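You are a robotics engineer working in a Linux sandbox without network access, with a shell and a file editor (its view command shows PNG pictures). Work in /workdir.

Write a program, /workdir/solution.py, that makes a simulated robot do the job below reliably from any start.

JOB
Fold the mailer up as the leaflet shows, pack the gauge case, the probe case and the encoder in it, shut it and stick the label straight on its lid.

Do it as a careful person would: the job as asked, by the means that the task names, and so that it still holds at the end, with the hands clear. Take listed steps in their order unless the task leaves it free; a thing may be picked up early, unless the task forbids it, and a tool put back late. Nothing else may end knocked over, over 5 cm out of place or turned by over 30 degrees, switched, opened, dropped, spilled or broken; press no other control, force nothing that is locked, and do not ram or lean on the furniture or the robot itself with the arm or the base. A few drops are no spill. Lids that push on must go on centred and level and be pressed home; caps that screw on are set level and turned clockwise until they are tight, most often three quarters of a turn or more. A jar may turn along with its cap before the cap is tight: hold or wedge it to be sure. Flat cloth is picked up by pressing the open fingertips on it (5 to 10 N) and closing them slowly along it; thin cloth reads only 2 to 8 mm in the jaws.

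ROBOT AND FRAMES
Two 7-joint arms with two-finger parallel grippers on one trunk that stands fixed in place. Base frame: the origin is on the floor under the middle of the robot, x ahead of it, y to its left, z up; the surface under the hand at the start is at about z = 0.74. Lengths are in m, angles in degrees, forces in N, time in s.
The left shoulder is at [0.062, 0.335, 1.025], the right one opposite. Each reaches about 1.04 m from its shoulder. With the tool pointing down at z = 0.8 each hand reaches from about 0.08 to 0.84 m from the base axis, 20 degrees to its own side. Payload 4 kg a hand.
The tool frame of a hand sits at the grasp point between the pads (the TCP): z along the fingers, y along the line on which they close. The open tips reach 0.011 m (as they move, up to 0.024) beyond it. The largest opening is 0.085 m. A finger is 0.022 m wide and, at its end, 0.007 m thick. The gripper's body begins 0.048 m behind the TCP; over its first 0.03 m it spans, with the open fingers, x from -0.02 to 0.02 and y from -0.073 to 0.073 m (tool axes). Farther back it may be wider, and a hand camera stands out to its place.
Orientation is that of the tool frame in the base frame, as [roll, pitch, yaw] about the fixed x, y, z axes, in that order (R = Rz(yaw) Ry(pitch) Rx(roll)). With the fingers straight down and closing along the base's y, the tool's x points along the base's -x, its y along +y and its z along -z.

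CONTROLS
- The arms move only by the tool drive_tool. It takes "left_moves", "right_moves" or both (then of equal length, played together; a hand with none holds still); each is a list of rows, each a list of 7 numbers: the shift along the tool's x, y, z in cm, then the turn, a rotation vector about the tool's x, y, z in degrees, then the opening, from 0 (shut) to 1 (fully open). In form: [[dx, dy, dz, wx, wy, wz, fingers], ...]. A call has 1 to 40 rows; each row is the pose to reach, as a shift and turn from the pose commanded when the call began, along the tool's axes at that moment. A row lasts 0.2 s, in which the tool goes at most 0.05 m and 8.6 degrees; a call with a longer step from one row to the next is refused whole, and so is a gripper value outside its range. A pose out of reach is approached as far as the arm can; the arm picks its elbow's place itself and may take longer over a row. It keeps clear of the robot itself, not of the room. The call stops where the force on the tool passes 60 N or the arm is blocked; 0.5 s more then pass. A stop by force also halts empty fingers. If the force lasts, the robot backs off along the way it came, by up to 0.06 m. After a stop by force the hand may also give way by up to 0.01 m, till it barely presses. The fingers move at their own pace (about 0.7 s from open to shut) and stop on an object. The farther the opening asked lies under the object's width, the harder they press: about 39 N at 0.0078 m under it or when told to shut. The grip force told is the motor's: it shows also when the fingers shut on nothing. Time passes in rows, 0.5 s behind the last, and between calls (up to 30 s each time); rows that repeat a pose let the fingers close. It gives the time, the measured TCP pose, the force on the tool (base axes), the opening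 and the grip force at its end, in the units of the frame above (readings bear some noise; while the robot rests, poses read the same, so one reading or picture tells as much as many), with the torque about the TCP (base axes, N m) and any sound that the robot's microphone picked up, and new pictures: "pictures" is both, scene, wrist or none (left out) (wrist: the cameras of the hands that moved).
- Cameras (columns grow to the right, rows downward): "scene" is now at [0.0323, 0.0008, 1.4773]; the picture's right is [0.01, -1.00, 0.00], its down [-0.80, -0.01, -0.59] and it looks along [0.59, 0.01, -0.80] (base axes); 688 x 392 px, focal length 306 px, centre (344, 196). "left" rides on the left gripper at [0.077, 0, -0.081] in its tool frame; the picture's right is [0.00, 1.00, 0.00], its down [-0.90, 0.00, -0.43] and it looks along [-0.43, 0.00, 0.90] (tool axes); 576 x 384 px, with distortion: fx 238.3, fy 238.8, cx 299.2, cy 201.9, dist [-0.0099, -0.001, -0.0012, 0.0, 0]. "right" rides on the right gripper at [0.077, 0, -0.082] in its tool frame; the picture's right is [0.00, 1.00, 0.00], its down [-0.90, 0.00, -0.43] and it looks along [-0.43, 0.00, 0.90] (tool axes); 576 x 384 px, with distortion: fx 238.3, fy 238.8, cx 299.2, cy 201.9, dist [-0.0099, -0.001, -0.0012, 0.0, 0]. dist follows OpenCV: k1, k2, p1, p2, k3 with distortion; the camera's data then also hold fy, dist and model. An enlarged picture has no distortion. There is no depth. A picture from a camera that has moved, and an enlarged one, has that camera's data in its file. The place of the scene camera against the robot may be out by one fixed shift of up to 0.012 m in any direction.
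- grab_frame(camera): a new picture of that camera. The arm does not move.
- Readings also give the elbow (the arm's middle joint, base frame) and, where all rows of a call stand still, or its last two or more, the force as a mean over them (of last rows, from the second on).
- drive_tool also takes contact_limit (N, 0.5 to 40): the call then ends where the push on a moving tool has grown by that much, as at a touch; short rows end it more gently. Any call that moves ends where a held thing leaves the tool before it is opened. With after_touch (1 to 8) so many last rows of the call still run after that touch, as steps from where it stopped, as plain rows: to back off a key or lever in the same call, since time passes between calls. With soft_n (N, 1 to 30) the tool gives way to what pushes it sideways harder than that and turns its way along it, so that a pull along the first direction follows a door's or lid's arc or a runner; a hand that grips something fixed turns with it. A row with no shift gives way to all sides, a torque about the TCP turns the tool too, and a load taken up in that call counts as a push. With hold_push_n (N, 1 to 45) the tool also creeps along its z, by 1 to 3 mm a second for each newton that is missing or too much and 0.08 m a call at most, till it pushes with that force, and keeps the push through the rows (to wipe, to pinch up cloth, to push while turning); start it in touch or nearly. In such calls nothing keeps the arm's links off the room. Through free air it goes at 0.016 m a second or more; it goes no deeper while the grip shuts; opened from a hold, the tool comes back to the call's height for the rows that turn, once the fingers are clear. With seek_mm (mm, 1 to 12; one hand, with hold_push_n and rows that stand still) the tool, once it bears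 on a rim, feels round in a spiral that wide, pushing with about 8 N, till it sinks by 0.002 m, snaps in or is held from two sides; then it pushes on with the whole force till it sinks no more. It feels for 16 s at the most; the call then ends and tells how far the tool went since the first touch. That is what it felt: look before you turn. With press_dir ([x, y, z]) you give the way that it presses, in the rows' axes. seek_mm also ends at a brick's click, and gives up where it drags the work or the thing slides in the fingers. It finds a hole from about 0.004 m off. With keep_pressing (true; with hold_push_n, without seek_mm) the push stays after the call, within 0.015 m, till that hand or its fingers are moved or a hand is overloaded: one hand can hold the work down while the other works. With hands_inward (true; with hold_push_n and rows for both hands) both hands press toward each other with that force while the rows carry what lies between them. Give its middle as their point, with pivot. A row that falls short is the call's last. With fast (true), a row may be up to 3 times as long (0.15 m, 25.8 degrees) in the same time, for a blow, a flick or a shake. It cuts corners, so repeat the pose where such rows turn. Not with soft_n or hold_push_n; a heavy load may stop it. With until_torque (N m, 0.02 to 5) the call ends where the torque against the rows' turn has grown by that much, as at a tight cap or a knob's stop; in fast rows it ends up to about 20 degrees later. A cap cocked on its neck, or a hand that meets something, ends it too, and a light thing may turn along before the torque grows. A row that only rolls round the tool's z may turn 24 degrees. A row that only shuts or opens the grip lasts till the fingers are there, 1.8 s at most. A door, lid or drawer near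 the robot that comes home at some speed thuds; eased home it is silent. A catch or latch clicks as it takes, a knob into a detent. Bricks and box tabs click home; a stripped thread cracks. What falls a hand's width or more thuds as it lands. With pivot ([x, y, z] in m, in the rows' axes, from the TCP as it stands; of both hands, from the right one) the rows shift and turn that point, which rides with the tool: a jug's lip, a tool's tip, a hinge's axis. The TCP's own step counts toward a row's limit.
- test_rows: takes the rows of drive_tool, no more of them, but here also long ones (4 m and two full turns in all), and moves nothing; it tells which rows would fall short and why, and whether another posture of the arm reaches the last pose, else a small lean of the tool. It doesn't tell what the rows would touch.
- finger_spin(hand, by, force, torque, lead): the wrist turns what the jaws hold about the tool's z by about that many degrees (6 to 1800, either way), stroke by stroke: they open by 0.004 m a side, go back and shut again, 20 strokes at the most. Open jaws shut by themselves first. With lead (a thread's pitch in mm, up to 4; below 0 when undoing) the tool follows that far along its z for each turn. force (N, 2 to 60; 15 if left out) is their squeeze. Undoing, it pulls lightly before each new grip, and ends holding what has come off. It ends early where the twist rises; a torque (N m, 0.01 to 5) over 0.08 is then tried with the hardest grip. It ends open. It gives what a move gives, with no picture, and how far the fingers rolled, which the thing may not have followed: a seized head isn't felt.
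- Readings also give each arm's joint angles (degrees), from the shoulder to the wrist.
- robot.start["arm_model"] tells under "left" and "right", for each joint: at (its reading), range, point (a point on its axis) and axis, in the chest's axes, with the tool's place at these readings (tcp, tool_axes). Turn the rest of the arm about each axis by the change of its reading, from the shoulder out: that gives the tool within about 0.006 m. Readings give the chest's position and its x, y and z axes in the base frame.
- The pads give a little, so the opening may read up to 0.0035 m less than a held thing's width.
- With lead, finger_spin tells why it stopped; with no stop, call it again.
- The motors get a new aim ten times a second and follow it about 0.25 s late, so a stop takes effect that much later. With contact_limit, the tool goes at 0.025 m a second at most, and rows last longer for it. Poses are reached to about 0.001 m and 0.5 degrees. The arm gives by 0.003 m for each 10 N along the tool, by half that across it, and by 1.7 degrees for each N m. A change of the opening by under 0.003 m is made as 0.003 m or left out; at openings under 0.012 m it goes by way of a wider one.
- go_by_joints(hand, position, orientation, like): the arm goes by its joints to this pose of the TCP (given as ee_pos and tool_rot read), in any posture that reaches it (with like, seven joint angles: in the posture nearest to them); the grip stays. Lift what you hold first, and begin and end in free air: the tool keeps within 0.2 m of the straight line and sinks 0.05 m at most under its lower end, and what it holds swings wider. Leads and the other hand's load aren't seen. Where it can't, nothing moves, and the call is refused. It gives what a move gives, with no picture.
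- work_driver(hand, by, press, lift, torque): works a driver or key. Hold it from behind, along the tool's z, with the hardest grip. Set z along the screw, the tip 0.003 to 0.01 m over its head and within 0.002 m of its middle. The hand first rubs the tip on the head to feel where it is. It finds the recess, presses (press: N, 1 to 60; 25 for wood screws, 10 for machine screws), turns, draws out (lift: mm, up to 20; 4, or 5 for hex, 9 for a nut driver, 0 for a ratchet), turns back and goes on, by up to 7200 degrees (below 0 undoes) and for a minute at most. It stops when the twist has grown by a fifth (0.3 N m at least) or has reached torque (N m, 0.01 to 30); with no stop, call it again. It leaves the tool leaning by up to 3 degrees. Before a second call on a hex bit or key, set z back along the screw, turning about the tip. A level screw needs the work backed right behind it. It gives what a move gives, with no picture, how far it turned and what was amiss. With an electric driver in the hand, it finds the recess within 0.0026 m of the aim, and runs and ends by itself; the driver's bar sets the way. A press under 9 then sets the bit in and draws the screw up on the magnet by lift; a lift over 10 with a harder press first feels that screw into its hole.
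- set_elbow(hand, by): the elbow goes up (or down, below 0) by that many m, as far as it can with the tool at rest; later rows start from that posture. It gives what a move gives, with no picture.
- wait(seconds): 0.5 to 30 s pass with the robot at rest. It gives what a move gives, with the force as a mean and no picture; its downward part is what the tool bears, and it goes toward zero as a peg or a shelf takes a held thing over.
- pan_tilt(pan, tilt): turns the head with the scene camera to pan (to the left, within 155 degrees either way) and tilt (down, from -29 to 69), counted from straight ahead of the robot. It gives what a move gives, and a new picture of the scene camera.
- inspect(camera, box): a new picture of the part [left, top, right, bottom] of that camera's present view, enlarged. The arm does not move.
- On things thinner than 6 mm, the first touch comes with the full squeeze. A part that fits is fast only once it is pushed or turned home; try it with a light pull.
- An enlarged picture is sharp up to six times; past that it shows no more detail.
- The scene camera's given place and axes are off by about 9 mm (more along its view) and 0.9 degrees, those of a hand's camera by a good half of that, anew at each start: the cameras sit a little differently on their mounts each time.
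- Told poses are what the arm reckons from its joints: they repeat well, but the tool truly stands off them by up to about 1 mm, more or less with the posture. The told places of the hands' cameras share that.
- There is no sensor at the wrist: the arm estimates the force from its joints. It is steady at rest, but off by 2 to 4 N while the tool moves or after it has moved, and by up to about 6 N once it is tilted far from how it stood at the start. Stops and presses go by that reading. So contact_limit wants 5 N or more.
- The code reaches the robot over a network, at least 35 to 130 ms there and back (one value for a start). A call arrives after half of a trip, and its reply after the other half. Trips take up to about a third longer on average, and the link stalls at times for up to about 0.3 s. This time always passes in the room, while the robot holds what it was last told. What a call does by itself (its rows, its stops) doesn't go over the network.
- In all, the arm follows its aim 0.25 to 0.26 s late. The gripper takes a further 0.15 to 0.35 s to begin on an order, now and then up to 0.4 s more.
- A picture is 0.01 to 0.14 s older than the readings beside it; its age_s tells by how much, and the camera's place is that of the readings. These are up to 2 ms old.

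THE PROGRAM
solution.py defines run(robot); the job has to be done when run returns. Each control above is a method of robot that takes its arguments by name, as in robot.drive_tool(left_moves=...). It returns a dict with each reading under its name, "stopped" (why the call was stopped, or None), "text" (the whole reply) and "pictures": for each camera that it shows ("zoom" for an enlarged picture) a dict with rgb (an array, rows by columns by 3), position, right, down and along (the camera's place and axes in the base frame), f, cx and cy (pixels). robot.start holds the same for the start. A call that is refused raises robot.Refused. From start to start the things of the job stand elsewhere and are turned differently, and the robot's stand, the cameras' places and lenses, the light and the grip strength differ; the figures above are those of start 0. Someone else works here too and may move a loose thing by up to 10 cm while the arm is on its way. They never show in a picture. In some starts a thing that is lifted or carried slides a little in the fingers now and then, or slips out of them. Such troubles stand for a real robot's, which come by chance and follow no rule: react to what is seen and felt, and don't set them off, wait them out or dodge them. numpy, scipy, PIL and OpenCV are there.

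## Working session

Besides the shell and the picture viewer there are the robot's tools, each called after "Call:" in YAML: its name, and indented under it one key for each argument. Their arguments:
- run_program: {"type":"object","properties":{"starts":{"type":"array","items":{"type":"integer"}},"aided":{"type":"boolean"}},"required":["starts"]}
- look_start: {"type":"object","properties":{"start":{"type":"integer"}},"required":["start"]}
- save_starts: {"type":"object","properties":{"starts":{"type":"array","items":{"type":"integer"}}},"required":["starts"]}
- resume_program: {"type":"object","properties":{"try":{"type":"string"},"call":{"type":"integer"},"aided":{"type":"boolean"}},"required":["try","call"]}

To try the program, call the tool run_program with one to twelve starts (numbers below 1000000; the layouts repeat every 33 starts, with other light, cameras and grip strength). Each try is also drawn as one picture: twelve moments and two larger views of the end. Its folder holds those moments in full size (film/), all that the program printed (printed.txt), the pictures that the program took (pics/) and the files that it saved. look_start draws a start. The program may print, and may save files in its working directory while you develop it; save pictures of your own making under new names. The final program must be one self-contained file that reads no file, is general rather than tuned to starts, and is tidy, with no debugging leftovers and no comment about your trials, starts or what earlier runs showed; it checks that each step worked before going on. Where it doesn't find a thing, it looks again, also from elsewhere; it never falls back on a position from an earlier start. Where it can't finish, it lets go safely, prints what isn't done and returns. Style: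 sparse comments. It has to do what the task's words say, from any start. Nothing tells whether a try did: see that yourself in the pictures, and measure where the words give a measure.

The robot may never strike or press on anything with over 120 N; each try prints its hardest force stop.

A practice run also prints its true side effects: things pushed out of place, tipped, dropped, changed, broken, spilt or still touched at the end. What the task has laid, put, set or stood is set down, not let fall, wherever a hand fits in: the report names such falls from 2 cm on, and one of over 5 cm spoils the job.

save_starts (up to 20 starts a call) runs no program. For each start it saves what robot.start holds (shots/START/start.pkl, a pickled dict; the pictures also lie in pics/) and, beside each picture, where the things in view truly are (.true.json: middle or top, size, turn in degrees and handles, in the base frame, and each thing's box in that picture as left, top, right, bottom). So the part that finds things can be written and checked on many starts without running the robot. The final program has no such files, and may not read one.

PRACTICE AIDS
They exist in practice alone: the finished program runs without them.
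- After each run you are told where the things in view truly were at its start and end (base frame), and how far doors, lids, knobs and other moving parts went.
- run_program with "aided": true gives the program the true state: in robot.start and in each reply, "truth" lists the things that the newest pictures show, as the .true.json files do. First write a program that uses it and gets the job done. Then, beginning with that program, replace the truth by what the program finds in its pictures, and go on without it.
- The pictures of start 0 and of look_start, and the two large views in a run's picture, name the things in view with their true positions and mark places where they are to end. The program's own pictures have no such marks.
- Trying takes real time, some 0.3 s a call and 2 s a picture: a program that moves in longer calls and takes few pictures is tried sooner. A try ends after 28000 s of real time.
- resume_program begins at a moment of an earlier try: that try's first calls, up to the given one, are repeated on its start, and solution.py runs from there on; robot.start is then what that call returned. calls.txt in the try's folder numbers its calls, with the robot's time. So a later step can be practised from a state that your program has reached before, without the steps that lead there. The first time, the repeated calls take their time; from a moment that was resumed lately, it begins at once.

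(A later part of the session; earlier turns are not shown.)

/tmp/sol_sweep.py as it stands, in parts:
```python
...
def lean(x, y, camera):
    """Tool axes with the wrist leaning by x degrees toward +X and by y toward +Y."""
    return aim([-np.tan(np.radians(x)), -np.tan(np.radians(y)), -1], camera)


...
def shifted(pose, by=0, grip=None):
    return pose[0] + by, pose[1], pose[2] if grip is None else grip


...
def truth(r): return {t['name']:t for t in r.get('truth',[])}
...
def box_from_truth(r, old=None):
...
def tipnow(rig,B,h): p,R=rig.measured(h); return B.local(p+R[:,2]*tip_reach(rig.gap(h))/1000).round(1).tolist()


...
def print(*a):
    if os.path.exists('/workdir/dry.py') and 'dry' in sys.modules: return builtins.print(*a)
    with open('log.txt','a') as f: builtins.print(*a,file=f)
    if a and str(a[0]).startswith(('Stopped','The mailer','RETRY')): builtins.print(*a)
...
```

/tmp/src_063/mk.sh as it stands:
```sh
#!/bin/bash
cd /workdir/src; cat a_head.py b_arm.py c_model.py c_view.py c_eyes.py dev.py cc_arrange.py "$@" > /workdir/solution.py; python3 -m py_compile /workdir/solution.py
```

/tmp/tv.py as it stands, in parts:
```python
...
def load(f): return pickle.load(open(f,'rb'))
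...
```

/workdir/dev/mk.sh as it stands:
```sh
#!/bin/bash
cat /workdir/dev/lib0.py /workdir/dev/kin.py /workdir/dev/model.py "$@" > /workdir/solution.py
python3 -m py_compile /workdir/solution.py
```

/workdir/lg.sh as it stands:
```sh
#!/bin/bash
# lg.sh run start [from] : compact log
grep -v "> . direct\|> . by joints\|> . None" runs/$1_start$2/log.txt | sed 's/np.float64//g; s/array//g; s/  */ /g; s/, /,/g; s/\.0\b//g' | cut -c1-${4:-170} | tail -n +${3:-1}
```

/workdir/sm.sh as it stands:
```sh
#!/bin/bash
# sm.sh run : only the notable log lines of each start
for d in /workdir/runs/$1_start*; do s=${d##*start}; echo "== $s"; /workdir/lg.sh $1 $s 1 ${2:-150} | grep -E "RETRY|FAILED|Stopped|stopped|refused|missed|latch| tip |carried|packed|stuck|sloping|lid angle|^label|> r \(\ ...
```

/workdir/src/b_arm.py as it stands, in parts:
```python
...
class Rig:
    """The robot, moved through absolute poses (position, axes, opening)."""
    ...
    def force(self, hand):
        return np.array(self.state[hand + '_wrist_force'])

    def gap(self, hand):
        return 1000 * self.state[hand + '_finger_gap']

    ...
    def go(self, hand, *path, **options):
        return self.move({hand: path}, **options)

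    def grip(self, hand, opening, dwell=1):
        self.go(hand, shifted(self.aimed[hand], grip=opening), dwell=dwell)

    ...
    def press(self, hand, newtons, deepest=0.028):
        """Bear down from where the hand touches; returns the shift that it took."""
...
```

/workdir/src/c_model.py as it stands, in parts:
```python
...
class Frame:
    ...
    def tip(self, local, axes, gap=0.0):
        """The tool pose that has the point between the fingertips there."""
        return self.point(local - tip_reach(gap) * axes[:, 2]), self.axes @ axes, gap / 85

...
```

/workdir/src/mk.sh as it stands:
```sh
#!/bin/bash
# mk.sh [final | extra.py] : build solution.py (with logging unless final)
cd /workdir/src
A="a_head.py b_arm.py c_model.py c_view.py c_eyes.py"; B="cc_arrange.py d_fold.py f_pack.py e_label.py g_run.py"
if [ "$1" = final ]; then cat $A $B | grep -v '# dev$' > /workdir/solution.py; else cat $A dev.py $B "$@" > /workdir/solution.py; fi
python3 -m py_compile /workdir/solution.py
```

Call:
run_program:
  starts: [8,11,17,15,16,18]
  aided: true

```text
start 8: the program ran to its end; ended at 935 s after 423 calls; force stops 0; side effects: none; picture: runs/067_start8/film.png
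truly, at the start (base frame, m): mailer middle [0.558, 0.203, 0.741], turned -139.0 degrees; gauge case middle [0.436, 0.497, 0.748], turned -153.0 degrees; mailer inside top [0.561, 0.2, 0.743], turned -139.0 degrees; probe case middle [0.655, 0.496, 0.748], turned -129.0 degrees; encoder middle [0.808, 0.408, 0.748], turned -92.0 degrees; label middle [0.455, -0.395, 0.815], turned -82.0 degrees; mailer right inner wall middle [0.388, 0.053, 0.741], turned to 0.0 degrees (shut 90.0, open 0.0); mailer left front ear middle [0.592, 0.369, 0.741], turned to -0.0 degrees (shut 90.0, open 0.0); mailer right wall top middle [0.418, 0.079, 0.741], turned to 0.0 degrees (shut 90.0, open 0.0); mailer right outer wall middle [0.449, 0.106, 0.741], turned to 0.0 degrees (shut 90.0, open 0.0); mailer right back ear middle [0.525, 0.036, 0.741], turned to 0.0 degrees (shut 90.0, open 0.0); mailer front wall middle [0.49, 0.281, 0.741], turned to 0.0 degrees (shut 90.0, open 0.0); mailer right front ear middle [0.389, 0.191, 0.741], turned to -0.0 degrees (shut 90.0, open 0.0); mailer left outer wall middle [0.668, 0.299, 0.741], turned to 0.0 degrees (shut 90.0, open 0.0); mailer left wall top middle [0.699, 0.326, 0.741], turned to 0.0 degrees (shut 90.0, open 0.0); mailer right lid wing middle [0.601, -0.036, 0.741], turned to 0.0 degrees (shut 90.0, open 0.0)
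truly, at the end (base frame, m): label middle [0.451, 0.021, 0.816], turned -91.0 degrees; label feeder middle [0.488, -0.39, 0.777], turned -82.0 degrees; mailer left wall top middle [0.455, 0.147, 0.817], turned to 81.1 degrees (shut 90.0, open 0.0); mailer left outer wall middle [0.455, 0.15, 0.779], turned to 89.7 degrees (shut 90.0, open 0.0); mailer left inner wall middle [0.455, 0.143, 0.781], turned to 98.3 degrees (shut 90.0, open 0.0); mailer right wall top middle [0.453, -0.063, 0.817], turned to 79.7 degrees (shut 90.0, open 0.0); mailer lid middle [0.454, 0.042, 0.814], turned to 91.1 degrees (shut 90.0, open 0.0); mailer right outer wall middle [0.453, -0.067, 0.779], turned to 89.7 degrees (shut 90.0, open 0.0); mailer right lid wing middle [0.454, -0.055, 0.786], turned to 91.0 degrees (shut 90.0, open 0.0); mailer right inner wall middle [0.453, -0.059, 0.781], turned to 99.7 degrees (shut 90.0, open 0.0)
truly, parts that move: mailer right inner wall turns from 90 (shut) to 0 (open) degrees: 0 at the start, -0.1 to 124 on the way, 99.7 at the end; mailer left front ear turns from 90 (shut) to 0 (open) degrees: -0 at the start, -78.1 to 169.7 on the way, 89.6 at the end; mailer right wall top turns from 90 (shut) to 0 (open) degrees: 0 at the start, 0 to 82 on the way, 79.7 at the end; mailer right outer wall turns from 90 (shut) to 0 (open) degrees: 0 at the start, -0.1 to 90.4 on the way, 89.7 at the end; mailer right back ear turns from 90 (shut) to 0 (open) degrees: 0 at the start, -78.9 to 167 on the way, 89.6 at the end; mailer front wall turns from 90 (shut) to 0 (open) degrees: 0 at the start, -0.3 to 161.6 on the way, 89.4 at the end; mailer right front ear turns from 90 (shut) to 0 (open) degrees: -0 at the start, -78.1 to 170.9 on the way,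 89.6 at the end; mailer left outer wall turns from 90 (shut) to 0 (open) degrees: 0 at the start, 0 to 90.3 on the way, 89.7 at the end
The mailer is folded, packed, shut and labelled.

start 11: the program ran to its end; ended at 938 s after 444 calls; force stops 0; side effects: none; picture: runs/067_start11/film.png
truly, at the start (base frame, m): mailer middle [0.473, 0.073, 0.741], turned -100.0 degrees; gauge case middle [0.439, 0.378, 0.748], turned 25.0 degrees; mailer inside top [0.477, 0.072, 0.743], turned -100.0 degrees; probe case middle [0.659, 0.323, 0.748], turned -100.0 degrees; encoder middle [0.839, 0.211, 0.748], turned -99.0 degrees; label middle [0.662, -0.393, 0.815], turned -108.0 degrees; mailer right back ear middle [0.552, -0.078, 0.741], turned to 0.0 degrees (shut 90.0, open 0.0); mailer left inner wall middle [0.512, 0.297, 0.741], turned to 0.0 degrees (shut 90.0, open 0.0); mailer left wall top middle [0.505, 0.257, 0.741], turned to 0.0 degrees (shut 90.0, open 0.0); mailer right outer wall middle [0.449, -0.071, 0.741], turned to -0.0 degrees (shut 90.0, open 0.0); mailer right wall top middle [0.442, -0.111, 0.741], turned to 0.0 degrees (shut 90.0, open 0.0); mailer left outer wall middle [0.498, 0.217, 0.741], turned to -0.0 degrees (shut 90.0, open 0.0); mailer right inner wall middle [0.435, -0.151, 0.741], turned to 0.0 degrees (shut 90.0, open 0.0); mailer right lid wing middle [0.656, -0.086, 0.741], turned to 0.0 degrees (shut 90.0, open 0.0); mailer left back ear middle [0.597, 0.188, 0.741], turned to 0.0 degrees (shut 90.0, open 0.0); mailer back wall middle [0.576, 0.055, 0.741], turned to -0.0 degrees (shut 90.0, open 0.0)
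truly, at the end (base frame, m): label middle [0.446, 0.021, 0.816], turned -91.0 degrees; mailer left wall top middle [0.449, 0.145, 0.817], turned to 79.7 degrees (shut 90.0, open 0.0); mailer left outer wall middle [0.449, 0.149, 0.779], turned to 89.7 degrees (shut 90.0, open 0.0); mailer left inner wall middle [0.449, 0.142, 0.781], turned to 99.7 degrees (shut 90.0, open 0.0); mailer right wall top middle [0.444, -0.065, 0.817], turned to 77.7 degrees (shut 90.0, open 0.0); label feeder middle [0.694, -0.403, 0.777], turned -108.0 degrees; mailer lid middle [0.447, 0.04, 0.814], turned to 91.0 degrees (shut 90.0, open 0.0); mailer right outer wall middle [0.444, -0.068, 0.779], turned to 89.7 degrees (shut 90.0, open 0.0); mailer right inner wall middle [0.444, -0.061, 0.781], turned to 101.6 degrees (shut 90.0, open 0.0)
truly, parts that move: mailer right back ear turns from 90 (shut) to 0 (open) degrees: 0 at the start, -78.8 to 165.8 on the way, 89.6 at the end; mailer left inner wall turns from 90 (shut) to 0 (open) degrees: 0 at the start, -0.1 to 123.5 on the way, 99.7 at the end; mailer left wall top turns from 90 (shut) to 0 (open) degrees: 0 at the start, 0 to 82.8 on the way, 79.7 at the end; mailer right outer wall turns from 90 (shut) to 0 (open) degrees: -0 at the start, -0 to 90.4 on the way, 89.7 at the end; mailer right wall top turns from 90 (shut) to 0 (open) degrees: 0 at the start, 0 to 81 on the way, 77.7 at the end; mailer left outer wall turns from 90 (shut) to 0 (open) degrees: -0 at the start, -0 to 90.4 on the way, 89.7 at the end; mailer right inner wall turns from 90 (shut) to 0 (open) degrees: 0 at the start, 0 to 121.7 on the way, 101.6 at the end; mailer right lid wing turns from 90 (shut) to 0 (open) degrees: 0 at the start, -0.4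 to 172 on the way, 92 at the end
The mailer is folded, packed, shut and labelled.

start 17: the program ran to its end; ended at 917 s after 412 calls; force stops 0; side effects: none; picture: runs/067_start17/film.png
truly, at the start (base frame, m): mailer middle [0.566, -0.121, 0.741], turned 30.0 degrees; gauge case middle [0.706, 0.352, 0.748], turned -38.0 degrees; mailer inside top [0.564, -0.118, 0.743], turned 30.0 degrees; probe case middle [0.532, 0.289, 0.748], turned -167.0 degrees; encoder middle [0.753, 0.114, 0.748], turned -154.0 degrees; label middle [0.511, -0.48, 0.815], turned -125.0 degrees; mailer left outer wall middle [0.439, -0.195, 0.741], turned to 0.0 degrees (shut 90.0, open 0.0); mailer left front ear middle [0.501, -0.278, 0.741], turned to -0.0 degrees (shut 90.0, open 0.0); mailer tuck flap middle [0.412, 0.143, 0.741], turned to -0.0 degrees (shut 90.0, open 0.0); mailer left wall top middle [0.404, -0.215, 0.741], turned to 0.0 degrees (shut 90.0, open 0.0); mailer front wall middle [0.618, -0.211, 0.741], turned to 0.0 degrees (shut 90.0, open 0.0); mailer right lid wing middle [0.57, 0.121, 0.741], turned to 0.0 degrees (shut 90.0, open 0.0); mailer left inner wall middle [0.369, -0.235, 0.741], turned to 0.0 degrees (shut 90.0, open 0.0); mailer left back ear middle [0.397, -0.1, 0.741], turned to 0.0 degrees (shut 90.0, open 0.0); mailer lid middle [0.462, 0.057, 0.741], turned to 0.0 degrees (shut 90.0, open 0.0); mailer back wall middle [0.513, -0.031, 0.741], turned to -0.0 degrees (shut 90.0, open 0.0)
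truly, at the end (base frame, m): mailer middle [0.443, 0.029, 0.741], turned -88.0 degrees; gauge case middle [0.445, 0.083, 0.751], turned -179.0 degrees; mailer inside top [0.447, 0.029, 0.743], turned -88.0 degrees; probe case middle [0.448, -0.038, 0.751], turned 1.0 degrees; encoder middle [0.447, 0.021, 0.751], turned 2.0 degrees; label middle [0.511, -0.48, 0.815], turned -125.0 degrees; mailer left lid wing middle [0.478, 0.127, 0.882], turned to 90.7 degrees (shut 90.0, open 0.0); mailer left wall top middle [0.439, 0.134, 0.817], turned to 79.3 degrees (shut 90.0, open 0.0); mailer tuck flap middle [0.476, 0.03, 0.956], turned to 72.3 degrees (shut 90.0, open 0.0); mailer right lid wing middle [0.484, -0.066, 0.882], turned to 91.3 degrees (shut 90.0, open 0.0); label feeder middle [0.538, -0.499, 0.777], turned -125.0 degrees; mailer left outer wall middle [0.439, 0.137, 0.779], turned to 89.7 degrees (shut 90.0, open 0.0); mailer left inner wall middle [0.439, 0.13, 0.781], turned to 100.1 degrees (shut 90.0, open 0.0); mailer left front ear middle [0.403, 0.133, 0.778], turned to 89.6 degrees (shut 90.0, open 0.0); mailer right wall top middle [0.446, -0.076, 0.817], turned to 79.3 degrees (shut 90.0, open 0.0); mailer lid middle [0.509, 0.031, 0.881], turned to 1.7 degrees (shut 90.0, open 0.0)
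truly, parts that move: mailer left outer wall turns from 90 (shut) to 0 (open) degrees: 0 at the start, 0 to 90.4 on the way, 89.7 at the end; mailer left front ear turns from 90 (shut) to 0 (open) degrees: -0 at the start, -78.5 to 170.1 on the way, 89.6 at the end; mailer tuck flap turns from 90 (shut) to 0 (open) degrees: -0 at the start, -0 to 141.4 on the way, 72.3 at the end; mailer left wall top turns from 90 (shut) to 0 (open) degrees: 0 at the start, -0.1 to 82.2 on the way, 79.3 at the end; mailer front wall turns from 90 (shut) to 0 (open) degrees: 0 at the start, -0.2 to 161.7 on the way, 89.6 at the end; mailer right lid wing turns from 90 (shut) to 0 (open) degrees: 0 at the start, -0.3 to 172 on the way, 91.3 at the end; mailer left inner wall turns from 90 (shut) to 0 (open) degrees: 0 at the start, -0.1 to 123.4 on the way, 100.1 at the end; mailer left back ear turns from 90 (shut) to 0 (open) degrees: 0 at the start, -78.9 to 171.6 on the way, 89.6 at the end
Stopped: the left arm did not get through (stopped in row 7 (left hand): the arm was blocked (upper arm on something outside); the commanded pose is now the measured one). Not done: pack the three things, shut the lid, stick the label on.

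start 15: the program ran to its end; ended at 999 s after 458 calls; force stops 0; side effects: none; picture: runs/067_start15/film.png
truly, at the start (base frame, m): mailer middle [0.515, -0.148, 0.741], turned -85.0 degrees; gauge case middle [0.48, 0.309, 0.748], turned 88.0 degrees; mailer inside top [0.519, -0.148, 0.743], turned -85.0 degrees; probe case middle [0.661, 0.145, 0.748], turned -4.0 degrees; encoder middle [0.819, 0.207, 0.748], turned -171.0 degrees; label middle [0.714, -0.453, 0.815], turned -96.0 degrees; mailer left inner wall middle [0.494, 0.078, 0.741], turned to 0.0 degrees (shut 90.0, open 0.0); mailer left wall top middle [0.498, 0.038, 0.741], turned to 0.0 degrees (shut 90.0, open 0.0); mailer right front ear middle [0.425, -0.292, 0.741], turned to -0.0 degrees (shut 90.0, open 0.0); mailer right outer wall middle [0.529, -0.294, 0.741], turned to -0.0 degrees (shut 90.0, open 0.0); mailer right wall top middle [0.532, -0.334, 0.741], turned to 0.0 degrees (shut 90.0, open 0.0); mailer right inner wall middle [0.536, -0.374, 0.741], turned to 0.0 degrees (shut 90.0, open 0.0); mailer left outer wall middle [0.502, -0.003, 0.741], turned to -0.0 degrees (shut 90.0, open 0.0); mailer front wall middle [0.412, -0.158, 0.741], turned to 0.0 degrees (shut 90.0, open 0.0); mailer left back ear middle [0.605, -0.004, 0.741], turned to 0.0 degrees (shut 90.0, open 0.0); mailer right back ear middle [0.63, -0.273, 0.741], turned to 0.0 degrees (shut 90.0, open 0.0)
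truly, at the end (base frame, m): label middle [0.448, 0.007, 0.816], turned -92.0 degrees; mailer left wall top middle [0.453, 0.134, 0.817], turned to 79.2 degrees (shut 90.0, open 0.0); mailer left inner wall middle [0.453, 0.13, 0.781], turned to 100.2 degrees (shut 90.0, open 0.0); mailer right wall top middle [0.448, -0.076, 0.817], turned to 76.8 degrees (shut 90.0, open 0.0); mailer right outer wall middle [0.448, -0.079, 0.779], turned to 89.8 degrees (shut 90.0, open 0.0); mailer right inner wall middle [0.448, -0.072, 0.781], turned to 102.6 degrees (shut 90.0, open 0.0); mailer lid middle [0.451, 0.029, 0.814], turned to 91.2 degrees (shut 90.0, open 0.0)
truly, parts that move: mailer left inner wall turns from 90 (shut) to 0 (open) degrees: 0 at the start, -0.1 to 123.5 on the way, 100.2 at the end; mailer left wall top turns from 90 (shut) to 0 (open) degrees: 0 at the start, 0 to 82 on the way, 79.2 at the end; mailer right front ear turns from 90 (shut) to 0 (open) degrees: -0 at the start, -78 to 166.4 on the way, 89.6 at the end; mailer right outer wall turns from 90 (shut) to 0 (open) degrees: -0 at the start, -0 to 90.4 on the way, 89.8 at the end; mailer right wall top turns from 90 (shut) to 0 (open) degrees: 0 at the start, 0 to 79.8 on the way, 76.8 at the end; mailer right inner wall turns from 90 (shut) to 0 (open) degrees: 0 at the start, 0 to 121.6 on the way, 102.6 at the end; mailer left outer wall turns from 90 (shut) to 0 (open) degrees: -0 at the start, -0.1 to 90.4 on the way, 89.7 at the end; mailer front wall turns from 90 (shut) to 0 (open) degrees: 0 at the start, -0.6 to 161.5 on the way, 89.3 at the end
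The mailer is folded, packed, shut and labelled.

start 16: the program ran to its end; ended at 998 s after 452 calls; force stops 0; side effects: none; picture: runs/067_start16/film.png
truly, at the start (base frame, m): mailer middle [0.508, -0.052, 0.741], turned -117.0 degrees; gauge case middle [0.612, 0.352, 0.748], turned 144.0 degrees; mailer inside top [0.511, -0.054, 0.743], turned -117.0 degrees; probe case middle [0.749, 0.152, 0.748], turned 126.0 degrees; encoder middle [0.493, 0.232, 0.748], turned 138.0 degrees; label middle [0.579, -0.357, 0.815], turned -126.0 degrees; mailer left front ear middle [0.476, 0.115, 0.741], turned to -0.0 degrees (shut 90.0, open 0.0); mailer right back ear middle [0.539, -0.219, 0.741], turned to 0.0 degrees (shut 90.0, open 0.0); mailer left inner wall middle [0.609, 0.151, 0.741], turned to 0.0 degrees (shut 90.0, open 0.0); mailer right outer wall middle [0.442, -0.183, 0.741], turned to -0.0 degrees (shut 90.0, open 0.0); mailer left wall top middle [0.591, 0.115, 0.741], turned to 0.0 degrees (shut 90.0, open 0.0); mailer right wall top middle [0.424, -0.219, 0.741], turned to 0.0 degrees (shut 90.0, open 0.0); mailer back wall middle [0.601, -0.099, 0.741], turned to -0.0 degrees (shut 90.0, open 0.0); mailer left outer wall middle [0.573, 0.079, 0.741], turned to -0.0 degrees (shut 90.0, open 0.0); mailer right inner wall middle [0.406, -0.255, 0.741], turned to 0.0 degrees (shut 90.0, open 0.0); mailer right lid wing middle [0.637, -0.257, 0.741], turned to 0.0 degrees (shut 90.0, open 0.0)
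truly, at the end (base frame, m): label middle [0.441, 0.03, 0.816], turned -89.0 degrees; mailer left wall top middle [0.441, 0.156, 0.817], turned to 84.9 degrees (shut 90.0, open 0.0); label feeder middle [0.605, -0.376, 0.777], turned -126.0 degrees; mailer left inner wall middle [0.441, 0.153, 0.78], turned to 94.5 degrees (shut 90.0, open 0.0); mailer right wall top middle [0.444, -0.054, 0.817], turned to 77.6 degrees (shut 90.0, open 0.0); mailer lid middle [0.443, 0.051, 0.814], turned to 91.1 degrees (shut 90.0, open 0.0); mailer right outer wall middle [0.444, -0.057, 0.779], turned to 89.8 degrees (shut 90.0, open 0.0); mailer right inner wall middle [0.444, -0.05, 0.781], turned to 101.7 degrees (shut 90.0, open 0.0); mailer front wall middle [0.376, 0.05, 0.779], turned to 89.4 degrees (shut 90.0, open 0.0); mailer tuck flap middle [0.379, 0.05, 0.778], turned to 88.6 degrees (shut 90.0, open 0.0)
truly, parts that move: mailer left front ear turns from 90 (shut) to 0 (open) degrees: -0 at the start, -77 to 170.5 on the way, 89.6 at the end; mailer right back ear turns from 90 (shut) to 0 (open) degrees: 0 at the start, -78.8 to 167.9 on the way, 89.6 at the end; mailer left inner wall turns from 90 (shut) to 0 (open) degrees: 0 at the start, -0.1 to 123.8 on the way, 94.5 at the end; mailer right outer wall turns from 90 (shut) to 0 (open) degrees: -0 at the start, -0 to 90.4 on the way, 89.8 at the end; mailer left wall top turns from 90 (shut) to 0 (open) degrees: 0 at the start, 0 to 88.2 on the way, 84.9 at the end; mailer right wall top turns from 90 (shut) to 0 (open) degrees: 0 at the start, 0 to 80.8 on the way, 77.6 at the end; mailer back wall turns from 90 (shut) to 0 (open) degrees: -0 at the start, -0 to 162 on the way, 90.9 at the end; mailer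 left outer wall turns from 90 (shut) to 0 (open) degrees: -0 at the start, -0 to 90.4 on the way, 89.7 at the end
The mailer is folded, packed, shut and labelled.

start 18: the program ran to its end; ended at 938 s after 431 calls; force stops 0; side effects: none; picture: runs/067_start18/film.png
truly, at the start (base frame, m): mailer middle [0.609, -0.11, 0.741], turned -86.0 degrees; gauge case middle [0.696, 0.348, 0.748], turned 99.0 degrees; mailer inside top [0.613, -0.11, 0.743], turned -86.0 degrees; probe case middle [0.756, 0.447, 0.748], turned -8.0 degrees; encoder middle [0.745, 0.176, 0.748], turned 91.0 degrees; label middle [0.735, -0.347, 0.815], turned -114.0 degrees; mailer right front ear middle [0.516, -0.252, 0.741], turned to -0.0 degrees (shut 90.0, open 0.0); mailer front wall middle [0.506, -0.117, 0.741], turned to 0.0 degrees (shut 90.0, open 0.0); mailer right outer wall middle [0.619, -0.256, 0.741], turned to 0.0 degrees (shut 90.0, open 0.0); mailer right wall top middle [0.622, -0.297, 0.741], turned to 0.0 degrees (shut 90.0, open 0.0); mailer left inner wall middle [0.593, 0.116, 0.741], turned to 0.0 degrees (shut 90.0, open 0.0); mailer right inner wall middle [0.625, -0.337, 0.741], turned to 0.0 degrees (shut 90.0, open 0.0); mailer left wall top middle [0.596, 0.076, 0.741], turned to 0.0 degrees (shut 90.0, open 0.0); mailer left front ear middle [0.497, 0.017, 0.741], turned to -0.0 degrees (shut 90.0, open 0.0); mailer right back ear middle [0.721, -0.238, 0.741], turned to 0.0 degrees (shut 90.0, open 0.0); mailer left outer wall middle [0.599, 0.035, 0.741], turned to 0.0 degrees (shut 90.0, open 0.0)
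truly, at the end (base frame, m): label middle [0.477, 0.006, 0.816], turned -94.0 degrees; mailer left wall top middle [0.487, 0.135, 0.817], turned to 78.1 degrees (shut 90.0, open 0.0); mailer left inner wall middle [0.487, 0.131, 0.781], turned to 101.3 degrees (shut 90.0, open 0.0); mailer right wall top middle [0.474, -0.075, 0.817], turned to 84.9 degrees (shut 90.0, open 0.0); mailer right outer wall middle [0.474, -0.079, 0.779], turned to 89.7 degrees (shut 90.0, open 0.0); mailer right inner wall middle [0.474, -0.072, 0.78], turned to 94.5 degrees (shut 90.0, open 0.0); mailer lid middle [0.481, 0.03, 0.814], turned to 91.1 degrees (shut 90.0, open 0.0)
truly, parts that move: mailer right front ear turns from 90 (shut) to 0 (open) degrees: -0 at the start, -78.2 to 167.7 on the way, 89.6 at the end; mailer front wall turns from 90 (shut) to 0 (open) degrees: 0 at the start, -1.2 to 161.6 on the way, 89.3 at the end; mailer right outer wall turns from 90 (shut) to 0 (open) degrees: 0 at the start, 0 to 90.4 on the way, 89.7 at the end; mailer right wall top turns from 90 (shut) to 0 (open) degrees: 0 at the start, 0 to 87.7 on the way, 84.9 at the end; mailer left inner wall turns from 90 (shut) to 0 (open) degrees: 0 at the start, -0.1 to 123.9 on the way, 101.3 at the end; mailer right inner wall turns from 90 (shut) to 0 (open) degrees: 0 at the start, 0 to 121.4 on the way, 94.5 at the end; mailer left wall top turns from 90 (shut) to 0 (open) degrees: 0 at the start, 0 to 80.7 on the way, 78.1 at the end; mailer left front ear turns from 90 (shut) to 0 (open) degrees: -0 at the start, -78.2 to 169.9 on the way, 89.6 at the end
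The mailer is folded, packed, shut and labelled.
```

```bash
cd /workdir; ./sm.sh 067; tail -25 runs/067_start17/log.txt | cut -c1-220
```

```text
== 11
 19.3 23.5 latch 0 0 [105.9,1.6,7.4] 9.2 [ 3. -3. 50.]| latch -3 0 [106.3,2.2,6.5] 10.1 [ 5. -6. 53.]| latch 3 2 [105.4,2.7,5.7] 10.5 [ 8. 1. 43.]| L > l travel missed ([2,1,2],[-1,0,-0])| label [-0.3,0.4,0.4]| > r ((0.4),0,1,45,45,6) | S stuck [-0.3,1.9,-0.6] [1] ([19.2,-0.2,76],(0.3),2)| 
== 15
 19.1 22.5 latch 0 0 [107.3,0.4,6.8] 9.2 [-1. -5. 52.]| latch -3 2 [107.4,0.8,5.5] 10.5 [-2. -9. 51.]| L label [-1.3,0.5,0.2]| > r ((0.5),0,1,45,45,6) | S S stuck [0.7,1.5,-0.6] [1] ([0.7,0.2,76],(-0.1),2)| 
== 16
 19.1 24 L L label [-0.3,-0,0.3]| > r ((0.6),0,-1,45,45,6) | S S stuck [0.7,-1.1,-0.2] [1] ([2.2,-2.5,76],(0),2)| 
== 17
 19.2 23.7 L L > l row 7 : the arm was blocked (upper arm on something outside) ([-3,-14,-7],[1,-2,-1])| FAILED ['run','pack','stand_clear','travel']| Stopped: the left arm did not get through (row 7 : the arm was blocked (upper arm on something outside); the commanded pose is n| 
== 18
 19.4 23.9 L L > l travel missed ([-1,-3,1],[0,0,1])| label [1,0.7,-0.1]| > r ((0.1),0,1,45,45,6) | S S stuck [1.3,1.1,-0.8] [0.98] ([1.5,-0.5,76],(-0.1),2)| 
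== 8
 > r travel missed ([2,2,1],[1,-0,2])| 19.6 23 L L label [-0.1,0.5,0]| > r ((2.4),30,-1,45,60,6) | > r refused [ -6. 10. 6. 117. 109. -47. -8.] [ -59. 57. -109. 108. 59. 54. 39.] | > r refused [ -6. 10. 6. 117. 109. -47. -8.] [-33. 33. -52. 113. 84. 4. 15.] | S S stuck [1.5,1.3,-0.6] [1] ([1,-0.1,76],(-0.3),2)| 
   > l direct 0.6 0.90 
   > l gap 49.9 
  carried 49.9 [1.1, 4.1, 89.9] [0.96] ([0.5, 3.8, 36.0], np.float64(-89.9), 0)
   stow [ 2. -0. -1.] [-54.6, -1.0, 19.6] 49.9
  packed 0 44 ([-55.4, 3.2, 11.0], np.float64(89.1), 0)
  59 pack [(np.float64(0.99), 0)] e[1.4, 0.7, -0.2] t824  [0.443, 0.029] -88.0  liw=100 llw=91 lwt=79 rlw=91 rwt=79 tf=72
  thing [-0.3, 2.7, -0.3] [0.47  0.394]
   > l [1.4 0.6] 
   > l direct 0.6 0.90 
   > l gap 36.1 
  carried 36.1 [0.7, 1.6, 89.3] [0.92] ([0.4, 1.7, 36.0], np.float64(89.1), 1)
   stow [-1. -0.  1.] [64.2, 0.7, 17.0] 36.1
  packed 45 79 ([65.6, 2.2, 11.0], np.float64(89.1), 0)
  65 pack [(np.float64(0.81), 0)] e[1.4, 0.7, -0.2] t858  [0.443, 0.029] -88.0  liw=100 llw=91 lwt=79 rlw=91 rwt=79 tf=72
  thing [1.2, 3.3, -1.5] [0.599 0.376]
   > l [1.3 0.6] 
   > l by joints 0.6 0.6 0.90 
   > l gap 40.0 
  carried 40.0 [0.0, 0.0, 90.0] [0.36] ([-0.6, 0.6, 36.0], np.float64(-89.9), 0)
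   stow [ 0. -2.  1.] [7.0, 2.4, 9.8] 40.0
   > l stopped in row 7 (left hand): the arm was blocked (upper arm on something outside) ([-3.0, -14.0, -7.0], [1.0, -2.0, -1.0])
FAILED ['run', 'pack', 'stand_clear', 'travel']
   q l[-65, 22, -88, 92, 25, 84, 154] ey0.47 r[-14, 7, -11, 89, 1, 84, -85] ey-0.35
  failed t899  [0.443, 0.029] -88.0  liw=100 llw=91 lwt=79 lid=2 rlw=91 tf=72
Stopped: the left arm did not get through (stopped in row 7 (left hand): the arm was blocked (upper arm on something outside); the commanded pose is now the measured one). Not done: pack the three things, shut the lid, s
```

View /workdir/runs/067_start17/film.png

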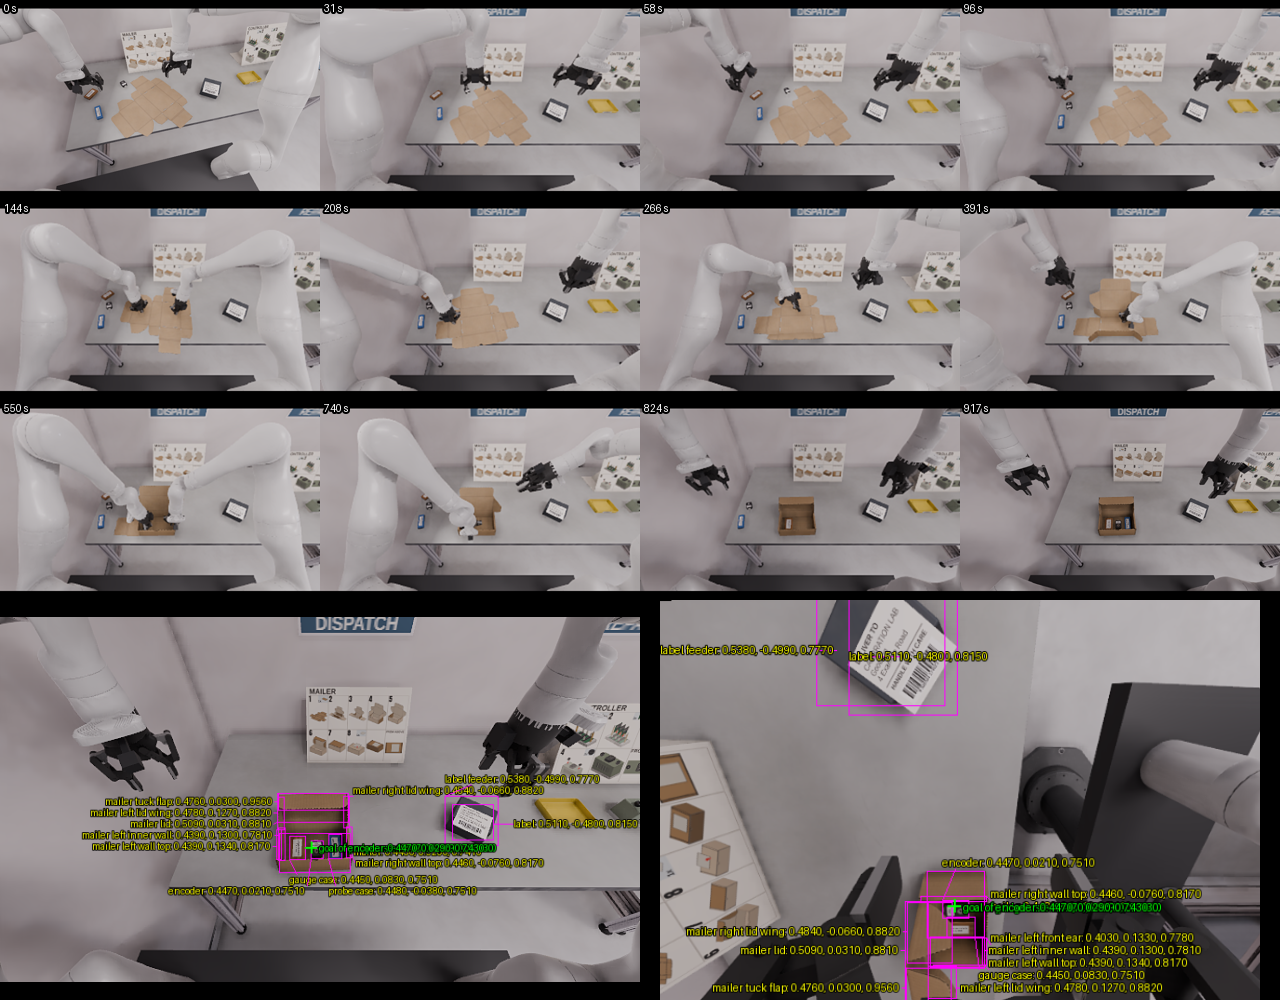

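```bash
cd /workdir; cat > /tmp/el.py <<'EOF'
import sys,glob,pickle; sys.path.insert(0,'/workdir')
import numpy as np
for d in sorted(glob.glob('/workdir/runs/06[567]_start*')):
    out=[]
    for f in sorted(glob.glob(d+'/d*.pkl')):
        D=pickle.load(open(f,'rb')); s=D['state']
        if s['left_elbow'][1]>.40: out.append(f"{f[-7:-4]}{D['tag'][:7]}:{s['left_elbow'][1]:.2f}")
    print(d[-12:],*out)
for n in (57,58,59,62,63,64,65,66,67,68,69):
  try:
    D=pickle.load(open(f'/workdir/runs/067_start17/d{n:03d}.pkl','rb')); s=D['state']; print(n,D['tag'],np.round(s['left_joint angles']),s['left_elbow'],s['left_ee_pos'],s['left_tool_rot'])
  except Exception as e: print(e)
EOF
python3 /tmp/el.py; tail -30 runs/067_start17/calls.txt | cut -c1-200
```

```text
s/065_start0 026fold_tr:0.41 027hold:0.41 041fold_li:0.42 050carried:0.42 051content:0.42 052content:0.42 053pack:0.42 054content:0.42 055things:0.42 056carried:0.42 057content:0.41 058content:0.41 059pack:0.41 060content:0.41 061things:0.41
s/065_start1 024fold_tr:0.40 025hold:0.40 039fold_li:0.42 048carried:0.42 049content:0.42 050content:0.42 051pack:0.42 052content:0.42 053things:0.42 054carried:0.41 055content:0.41 056content:0.41 057pack:0.41 058content:0.41 059things:0.41 060carried:0.40
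s/065_start2 022fold_tr:0.41 023hold:0.41 037fold_li:0.43 048carried:0.41 049content:0.40 050content:0.40 051pack:0.40 052content:0.40 053things:0.40 056carried:0.42 057content:0.42 058content:0.42 059pack:0.42 060content:0.42 061things:0.42
s/065_start3 026fold_tr:0.41 027hold:0.41 051content:0.42 052content:0.42 053pack:0.42 054content:0.42 055things:0.42 057content:0.42 058content:0.42 059pack:0.42 060content:0.42 061things:0.42 063content:0.42 064content:0.42 065pack:0.42 066shut:0.42
s/065_start5 020fold_tr:0.40 021hold:0.40 035fold_li:0.43 050carried:0.41 051content:0.40 052content:0.40 053pack:0.40 054content:0.40 055things:0.40
s/065_start8 020fold_tr:0.40 021hold:0.40 058carried:0.42 059content:0.46 060content:0.46 061pack:0.46 062shut:0.46
/066_start10 026fold_tr:0.40 027hold:0.40 056carried:0.40
/066_start11 016things:0.41 023things:0.42 025things:0.41
/066_start12 022fold_tr:0.41 023hold:0.41 054carried:0.40 055content:0.40 056content:0.40 057pack:0.40 058content:0.40 059things:0.40 060carried:0.43 061content:0.43 062content:0.43 063pack:0.43 064shut:0.43
/066_start14 028fold_tr:0.40 029hold:0.41 043fold_li:0.42 058carried:0.41 059content:0.41 060content:0.41 061pack:0.41 062content:0.41 063things:0.41 064carried:0.40
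s/066_start8
s/066_start9 022fold_tr:0.41 023hold:0.41 037fold_li:0.42 052carried:0.42 053content:0.42 054content:0.42 055pack:0.42 056content:0.42 057things:0.42
/067_start11 024fold_tr:0.40 025hold:0.40 049content:0.42 050content:0.42 051pack:0.42 052content:0.42 053things:0.42 054carried:0.41 055content:0.44 056content:0.44 057pack:0.44 058content:0.44 059things:0.44 060carried:0.41 061content:0.44 062content:0.44 063pack:0.44 064shut:0.44
/067_start15 028fold_tr:0.42 029hold:0.42 053content:0.42 054content:0.42 055pack:0.42 056content:0.42 057things:0.42 058carried:0.42 059content:0.43 060content:0.43 061pack:0.43 062content:0.43 063things:0.43
/067_start16 028fold_tr:0.41 029hold:0.41 055content:0.42 056content:0.42 057pack:0.42 058content:0.42 059things:0.42 060carried:0.43 061content:0.46 062content:0.46 063pack:0.46 064content:0.46 065things:0.46 066carried:0.42 067content:0.44 068content:0.44 069pack:0.44 070shut:0.45
/067_start17 024prepare:0.41 025things:0.41 026prepare:0.43 027things:0.43 032fold_tr:0.42 033hold:0.42 057content:0.42 058content:0.42 059pack:0.42 060content:0.42 061things:0.42 062carried:0.42 063content:0.47 064content:0.47 065pack:0.47 066content:0.47 067things:0.47
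/067_start18 024fold_tr:0.41 025hold:0.41 039fold_li:0.42 050carried:0.41 051content:0.41 052content:0.41 053pack:0.41 054content:0.41 055things:0.41 062carried:0.40
s/067_start8 020fold_tr:0.40 021hold:0.40 058carried:0.41 059content:0.44 060content:0.44 061pack:0.44 062shut:0.44
57 contents [-56.  15. -66.  88.  14.  85. 138.] [0.11, 0.4222, 1.4318] [0.4191, 0.3594, 1.1] [-179.7, 0.1, -148.3]
58 contents [-56.  15. -66.  88.  14.  85. 138.] [0.11, 0.4222, 1.4318] [0.4191, 0.3594, 1.1] [-179.7, 0.1, -148.3]
59 pack [-56.  15. -66.  88.  14.  85. 138.] [0.11, 0.4222, 1.4318] [0.4191, 0.3594, 1.1] [-179.7, 0.1, -148.3]
62 carried [-21.  36. -41. 133.  86.  25.  85.] [0.2833, 0.4212, 1.3699] [0.4297, 0.2817, 0.7972] [-179.6, 15.2, -178.1]
63 contents [-62.  22. -81.  88.  22.  88. 129.] [0.1231, 0.472, 1.4159] [0.4196, 0.3594, 1.1] [-179.4, 0.0, -148.4]
64 contents [-62.  22. -81.  88.  22.  88. 129.] [0.1231, 0.472, 1.4159] [0.4196, 0.3594, 1.1] [-179.4, 0.0, -148.4]
65 pack [-62.  22. -81.  88.  22.  88. 129.] [0.1231, 0.472, 1.4159] [0.4196, 0.3594, 1.1] [-179.4, 0.0, -148.4]
66 contents [-62.  22. -81.  88.  22.  88. 129.] [0.1231, 0.472, 1.4159] [0.4196, 0.3594, 1.1] [-179.4, 0.0, -148.4]
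67 things [-62.  22. -81.  88.  22.  88. 129.] [0.1231, 0.472, 1.4159] [0.4196, 0.3594, 1.1] [-179.4, 0.0, -148.4]
68 carried [-16.  33. -33. 133.  84.  21.  86.] [0.278, 0.3968, 1.378] [0.4301, 0.2827, 0.7962] [-179.8, 15.2, -178.1]
[Errno 2] No such file or directory: '/workdir/runs/067_start17/d069.pkl'
383 858.0 s drive_tool
384 858.0 s inspect
385 858.1 s inspect
386 858.2 s inspect
387 858.4 s inspect
388 858.5 s inspect
389 860.5 s drive_tool
390 868.3 s go_by_joints
391 870.8 s drive_tool
392 873.2 s drive_tool
393 875.3 s drive_tool
394 881.9 s drive_tool
395 881.9 s grab_frame
396 882.0 s inspect
397 886.4 s drive_tool
398 888.6 s drive_tool
399 890.3 s drive_tool
400 891.5 s drive_tool
401 895.2 s drive_tool
402 898.6 s drive_tool
403 898.7 s grab_frame
404 898.7 s inspect
405 899.5 s drive_tool
406 901.6 s drive_tool
407 906.2 s drive_tool
408 907.0 s drive_tool
409 908.9 s drive_tool
410 913.5 s drive_tool
411 915.3 s drive_tool
412 916.7 s drive_tool
```

```bash
cd /workdir; for d in runs/06[3-7]_start*; do echo -n "${d##runs/} "; grep -h "latch" $d/log.txt | sed 's/  */ /g; s/latch//; s/, /,/g' | tr '\n' '|'; echo; done; grep -n -B6 -A8 "latch 0 0" runs/067_start11/log.txt | cut -c1-200; grep -n "" runs/067_start11/calls.txt | awk -F'[ :]' '$3>540 && $3<600' | head -60
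```

```text
063_start13   0 2 [107.7,0.8,5.3] 9.5 [-2. -9. 53.]|  0 2 [-107.6,-0.1,5.4] 9.1 [-2. 6. 52.]|
064_start17   0 0 [106.3,1.2,6.7] 9.2 [-1. -6. 53.]|  -3 2 [106.5,0.7,6.5] 10.3 [-1. -6. 35.]|  0 2 [-106.5,-0.0,5.3] 9.2 [-0. 2. 44.]|
064_start4   0 2 [106.7,3.7,6.0] 9.1 [-1. -8. 35.]|  0 2 [-107.5,-0.8,5.6] 9.1 [-3. 5. 50.]|
064_start6   0 2 [104.8,1.5,7.8] 9.1 [-2. -4. 24.]|  0 2 [-108.3,0.2,5.7] 9.5 [-2. 8. 43.]|
064_start7   0 2 [106.3,0.6,5.1] 9.2 [-1. -7. 51.]|  0 2 [-105.6,1.7,5.8] 9.2 [-1. 2. 45.]|
065_start0   0 2 [106.8,1.8,5.1] 9.299999999999999 [-1. -7. 51.]|  0 2 [-107.0,1.3,5.4] 9.299999999999999 [-1. 4. 43.]|
065_start1   0 2 [105.1,0.5,5.6] 9.2 [ 0. -5. 45.]|  0 2 [-106.8,0.4,6.0] 9.2 [-4. 4. 50.]|
065_start2   0 2 [107.2,1.0,5.4] 9.1 [ -2. -11. 51.]|  0 2 [-105.1,1.6,5.5] 9.1 [-4. 0. 43.]|
065_start3   0 2 [105.6,1.3,4.9] 9.299999999999999 [ 1. -3. 45.]|  0 2 [-107.0,1.8,5.8] 9.6 [-0. 4. 34.]|
065_start5   0 2 [106.6,1.0,5.9] 9.6 [-3. -5. 44.]|  0 2 [-108.6,0.3,5.7] 9.6 [-3. 6. 35.]|
065_start8   0 2 [105.5,0.5,5.7] 9.2 [-0. -3. 51.]|  0 2 [-105.8,1.1,5.4] 9.2 [ 0. 1. 35.]|
066_start10   0 2 [105.5,1.3,5.4] 9.299999999999999 [ 1. -4. 34.]|  0 2 [-107.5,-0.0,5.4] 9.6 [-4. 5. 43.]|
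066_start11 
066_start12   0 2 [104.3,0.7,6.0] 9.5 [-4. -3. 43.]|  0 2 [-107.0,1.7,6.4] 9.5 [-1. 4. 34.]|
066_start14   0 2 [106.3,-0.2,4.8] 9.700000000000001 [-0. -5. 52.]|  0 2 [-109.2,1.2,6.1] 9.4 [-2. 10. 45.]|
066_start8   0 0 [105.5,1.1,6.3] 9.2 [ 1. -5. 51.]|  -3 2 [105.9,1.5,5.8] 9.9 [ 0. -5. 34.]|  0 2 [-106.4,1.3,5.4] 9.700000000000001 [-1. 5. 35.]|
066_start9   0 2 [106.4,1.2,6.4] 9.2 [-0. -3. 24.]|  0 2 [-104.9,2.0,5.9] 9.2 [ 2. -1. 24.]|
067_start11   0 0 [105.9,1.6,7.4] 9.2 [ 3. -3. 50.]|  -3 0 [106.3,2.2,6.5] 10.1 [ 5. -6. 53.]|  3 2 [105.4,2.7,5.7] 10.5 [ 8. 1. 43.]|  0 2 [-106.3,-0.1,5.2] 9.700000000000001 [-3. 4. 44.]|
067_start15   0 0 [107.3,0.4,6.8] 9.2 [-1. -5. 52.]|  -3 2 [107.4,0.8,5.5] 10.5 [-2. -9. 51.]|  0 2 [-107.2,2.7,5.4] 9.2 [-2. 6. 43.]|
067_start16   0 2 [108.2,1.2,6.1] 9.2 [-0. -2. 43.]|  0 2 [-105.4,0.7,5.0] 9.700000000000001 [ 2. -0. 46.]|
067_start17   0 2 [108.4,1.4,5.8] 9.700000000000001 [-1. -9. 46.]|  0 2 [-107.4,1.6,5.4] 9.700000000000001 [-1. 3. 43.]|
067_start18   0 2 [106.0,0.6,4.8] 9.700000000000001 [-1. -7. 52.]|  0 2 [-107.8,1.0,5.7] 9.2 [-2. 5. 44.]|
067_start8   0 2 [105.5,0.7,5.7] 9.2 [ 1. -8. 51.]|  0 2 [-105.9,1.1,7.2] 9.2 [-2. 3. 26.]|
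51-   > r by joints 0.0 0.0 0.90 
52-  32 lid [(np.float64(0.81), 5447)] e[-0.5, 0.0, 0.1] t387 L[-3,2,27] R[4,1,1] [0.443, 0.037] -92.0  rbe=79
53-   > r direct 0.0 0.87 
54-  33 right side [(np.float64(0.79), 959)] e[-0.3, 0.1, 0.2] t399 L[-3,5,28] R[3,1,-2] [0.443, 0.04] -92.0  riw=31
55-   > r by joints 0.4 0.4 0.87 
56-   > r stopped in row 12 (right hand): the held thing left the tool ([0.0, 1.0, 3.0], [4.0, 2.0, 1.0])
57:  latch 0 0 [105.9, 1.6, 7.4] 9.2 [ 3. -3. 50.]
58-  latch -3 0 [106.3, 2.2, 6.5] 10.1 [ 5. -6. 53.]
59-   > s click, click 
60-  latch 3 2 [105.4, 2.7, 5.7] 10.5 [ 8.  1. 43.]
61-  34 right side [(np.float64(0.71), 7349)] e[-0.7, 0.3, 0.1] t465 L[-5,1,28] [0.443, 0.039] -92.0  bw=87 fw=87 riw=100 rwt=80
62-   > r by joints 0.1 0.1 0.96 
63-  35 hold [(np.float64(0.7), 0)] e[-0.8, 0.2, 0.2] t491 R[0,-1,27] [0.443, 0.039] -92.0  bw=88 fw=88 lid=-3 riw=100 rwt=80
64-   > l direct 0.0 0.87 
65-  36 left side [(np.float64(0.8), 1385)] e[-0.2, -0.0, 0.2] t501 R[0,-2,28] [0.443, 0.039] -92.0  liw=28 lid=-3 riw=100 rwt=80
251:251 540.1 s drive_tool
252:252 540.9 s drive_tool
253:253 541.6 s drive_tool
254:254 542.4 s drive_tool
255:255 543.6 s drive_tool
256:256 545.3 s drive_tool
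257:257 546.7 s drive_tool
258:258 546.7 s inspect
259:259 550.8 s drive_tool
260:260 552.9 s drive_tool
261:261 556.4 s drive_tool
262:262 559.2 s drive_tool
263:263 560.1 s drive_tool
264:264 560.2 s inspect
265:265 561.8 s drive_tool
266:266 574.5 s go_by_joints
267:267 576.1 s drive_tool
268:268 577.2 s drive_tool
269:269 581.8 s drive_tool
270:270 583.7 s drive_tool
271:271 586.0 s drive_tool
272:272 586.1 s inspect
273:273 587.2 s drive_tool
274:274 588.8 s drive_tool
275:275 590.2 s drive_tool
```

```bash
cd /workdir; awk '$2>396 && $2<467' runs/067_start11/calls.txt | tr '\n' ';' | sed 's/ s drive_tool//g'; echo; grep -n "right side" runs/067_start15/log.txt | cut -c1-150;  ls runs/067_start11 | head -20; cat src/t1.py src/t2.py
```

```text
180 397.3;181 398.8;182 398.9 s inspect;183 401.0;184 414.2 s go_by_joints;185 416.1;186 417.3;187 426.4;188 430.4;189 431.6;190 432.3;191 433.3;192 435.0;193 436.0;194 436.7;195 437.5;196 438.2;197 439.0;198 439.8;199 440.5;200 441.7;201 443.4;202 444.2;203 445.9;204 447.1;205 447.8;206 448.6;207 449.3;208 450.1;209 450.9;210 451.6;211 452.8;212 454.3;213 455.1;214 456.8;215 458.0;216 458.9;217 459.7;218 460.4;219 461.2;220 462.3;221 464.1;222 465.4;223 465.5 s inspect;224 466.6;
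61:  37 right side [(np.float64(0.79), 1091)] e[1.4, 0.3, -0.4] t448 L[-2,6,29] [0.45, 0.033] -90.0  lid=-2 riw=27
68:  38 right side [(np.float64(0.67), 7189)] e[1.2, 0.2, -0.5] t512 L[-4,4,27] [0.45, 0.03] -90.0  fw=87 riw=101 rwt=79
calls.txt
d000.pkl
d001.pkl
d002.pkl
d003.pkl
d004.pkl
d005.pkl
d006.pkl
d007.pkl
d008.pkl
d009.pkl
d010.pkl
d011.pkl
d012.pkl
d013.pkl
d014.pkl
d015.pkl
d016.pkl
d017.pkl
d018.pkl

def run(robot):
    rig=Rig(robot); eyes=Eyes(rig)
    if rig.state['left_elbow'][1]>.39: rig.call('set_elbow',hand='left',by=.2)
    rig.stand_clear(); eyes.calibrate()
    a=Arranger(rig,eyes); a.prepare()
    f=Folder(rig,eyes); f.fold_tray(); f.fold_lid(); rig.stand_clear(); eyes.track()
    Packer(rig,eyes,a).pack(); rig.stand_clear(); eyes.track(); zoom(rig,f.box,'packed',200)
    f.shut(); rig.stand_clear(); eyes.track()
    L=Labeller(rig); l=eyes.label_closely(); print('label',tof('label') and off(tof('label'),l)); L.take(l,f.box); L.stick(f.box); rig.stand_clear(); eyes.track()

def run(robot):
    rig=Rig(robot); eyes=Eyes(rig)
    if rig.state['left_elbow'][1]>.39: rig.call('set_elbow',hand='left',by=.2)
    rig.stand_clear(); eyes.calibrate(); eyes.blank(); print('edge',eyes.edge)
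    P=eyes.things(THINGS); print([tof(k.name) and off(tof(k.name),P[k],180) for k in THINGS],SHARES); L=eyes.label(); print(off(tof('label'),L),SHARES)
    eyes.hover('right',L.origin,180); R=L.moved(0,20,0).point(block(200,200,0,80).corners.reshape(-1,3)); f=find_label(eyes.view('right',R)); print(f and off(tof('label'),f),SHARES[-1:])
```

```bash
cd /workdir; cat > /tmp/x1.py <<'EOF'

def run(robot):
    rig=Rig(robot); B=box_from_truth(robot.grab_frame(camera='scene')); hand='right'; side=1
    def a(t): 
        T={}
        for c in ('scene',hand): T.update(truth(rig.robot.grab_frame(camera=c)))
        builtins.print(t,rig.clicks,tipnow(rig,B,hand),round(rig.gap(hand),1),round(rig.state['right_grip_force']),np.round(rig.force(hand)).tolist(),[T.get(f'mailer {hand} {k}',{}).get('now') for k in('outer wall','wall top','inner wall')])
    rig.aimed[hand]=shifted(rig.aimed[hand],grip=14/85)
    a('start')
    rig.go(hand,B.tip((105,0,5),lean(0,0,-Y),14),step=.005); a('astride')
    rig.grip(hand,6/85,3); a('pinch')
    for n in (26,35):
        rig.press(hand,n,.012); a(f'p{n}')
    rig.grip(hand,12/85,3); a('relax')
    for n in (35,44,52):
        rig.press(hand,n,.012); a(f'p{n}')
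EOF
src/mk.sh /tmp/x1.py
```

```text
(no output)
```

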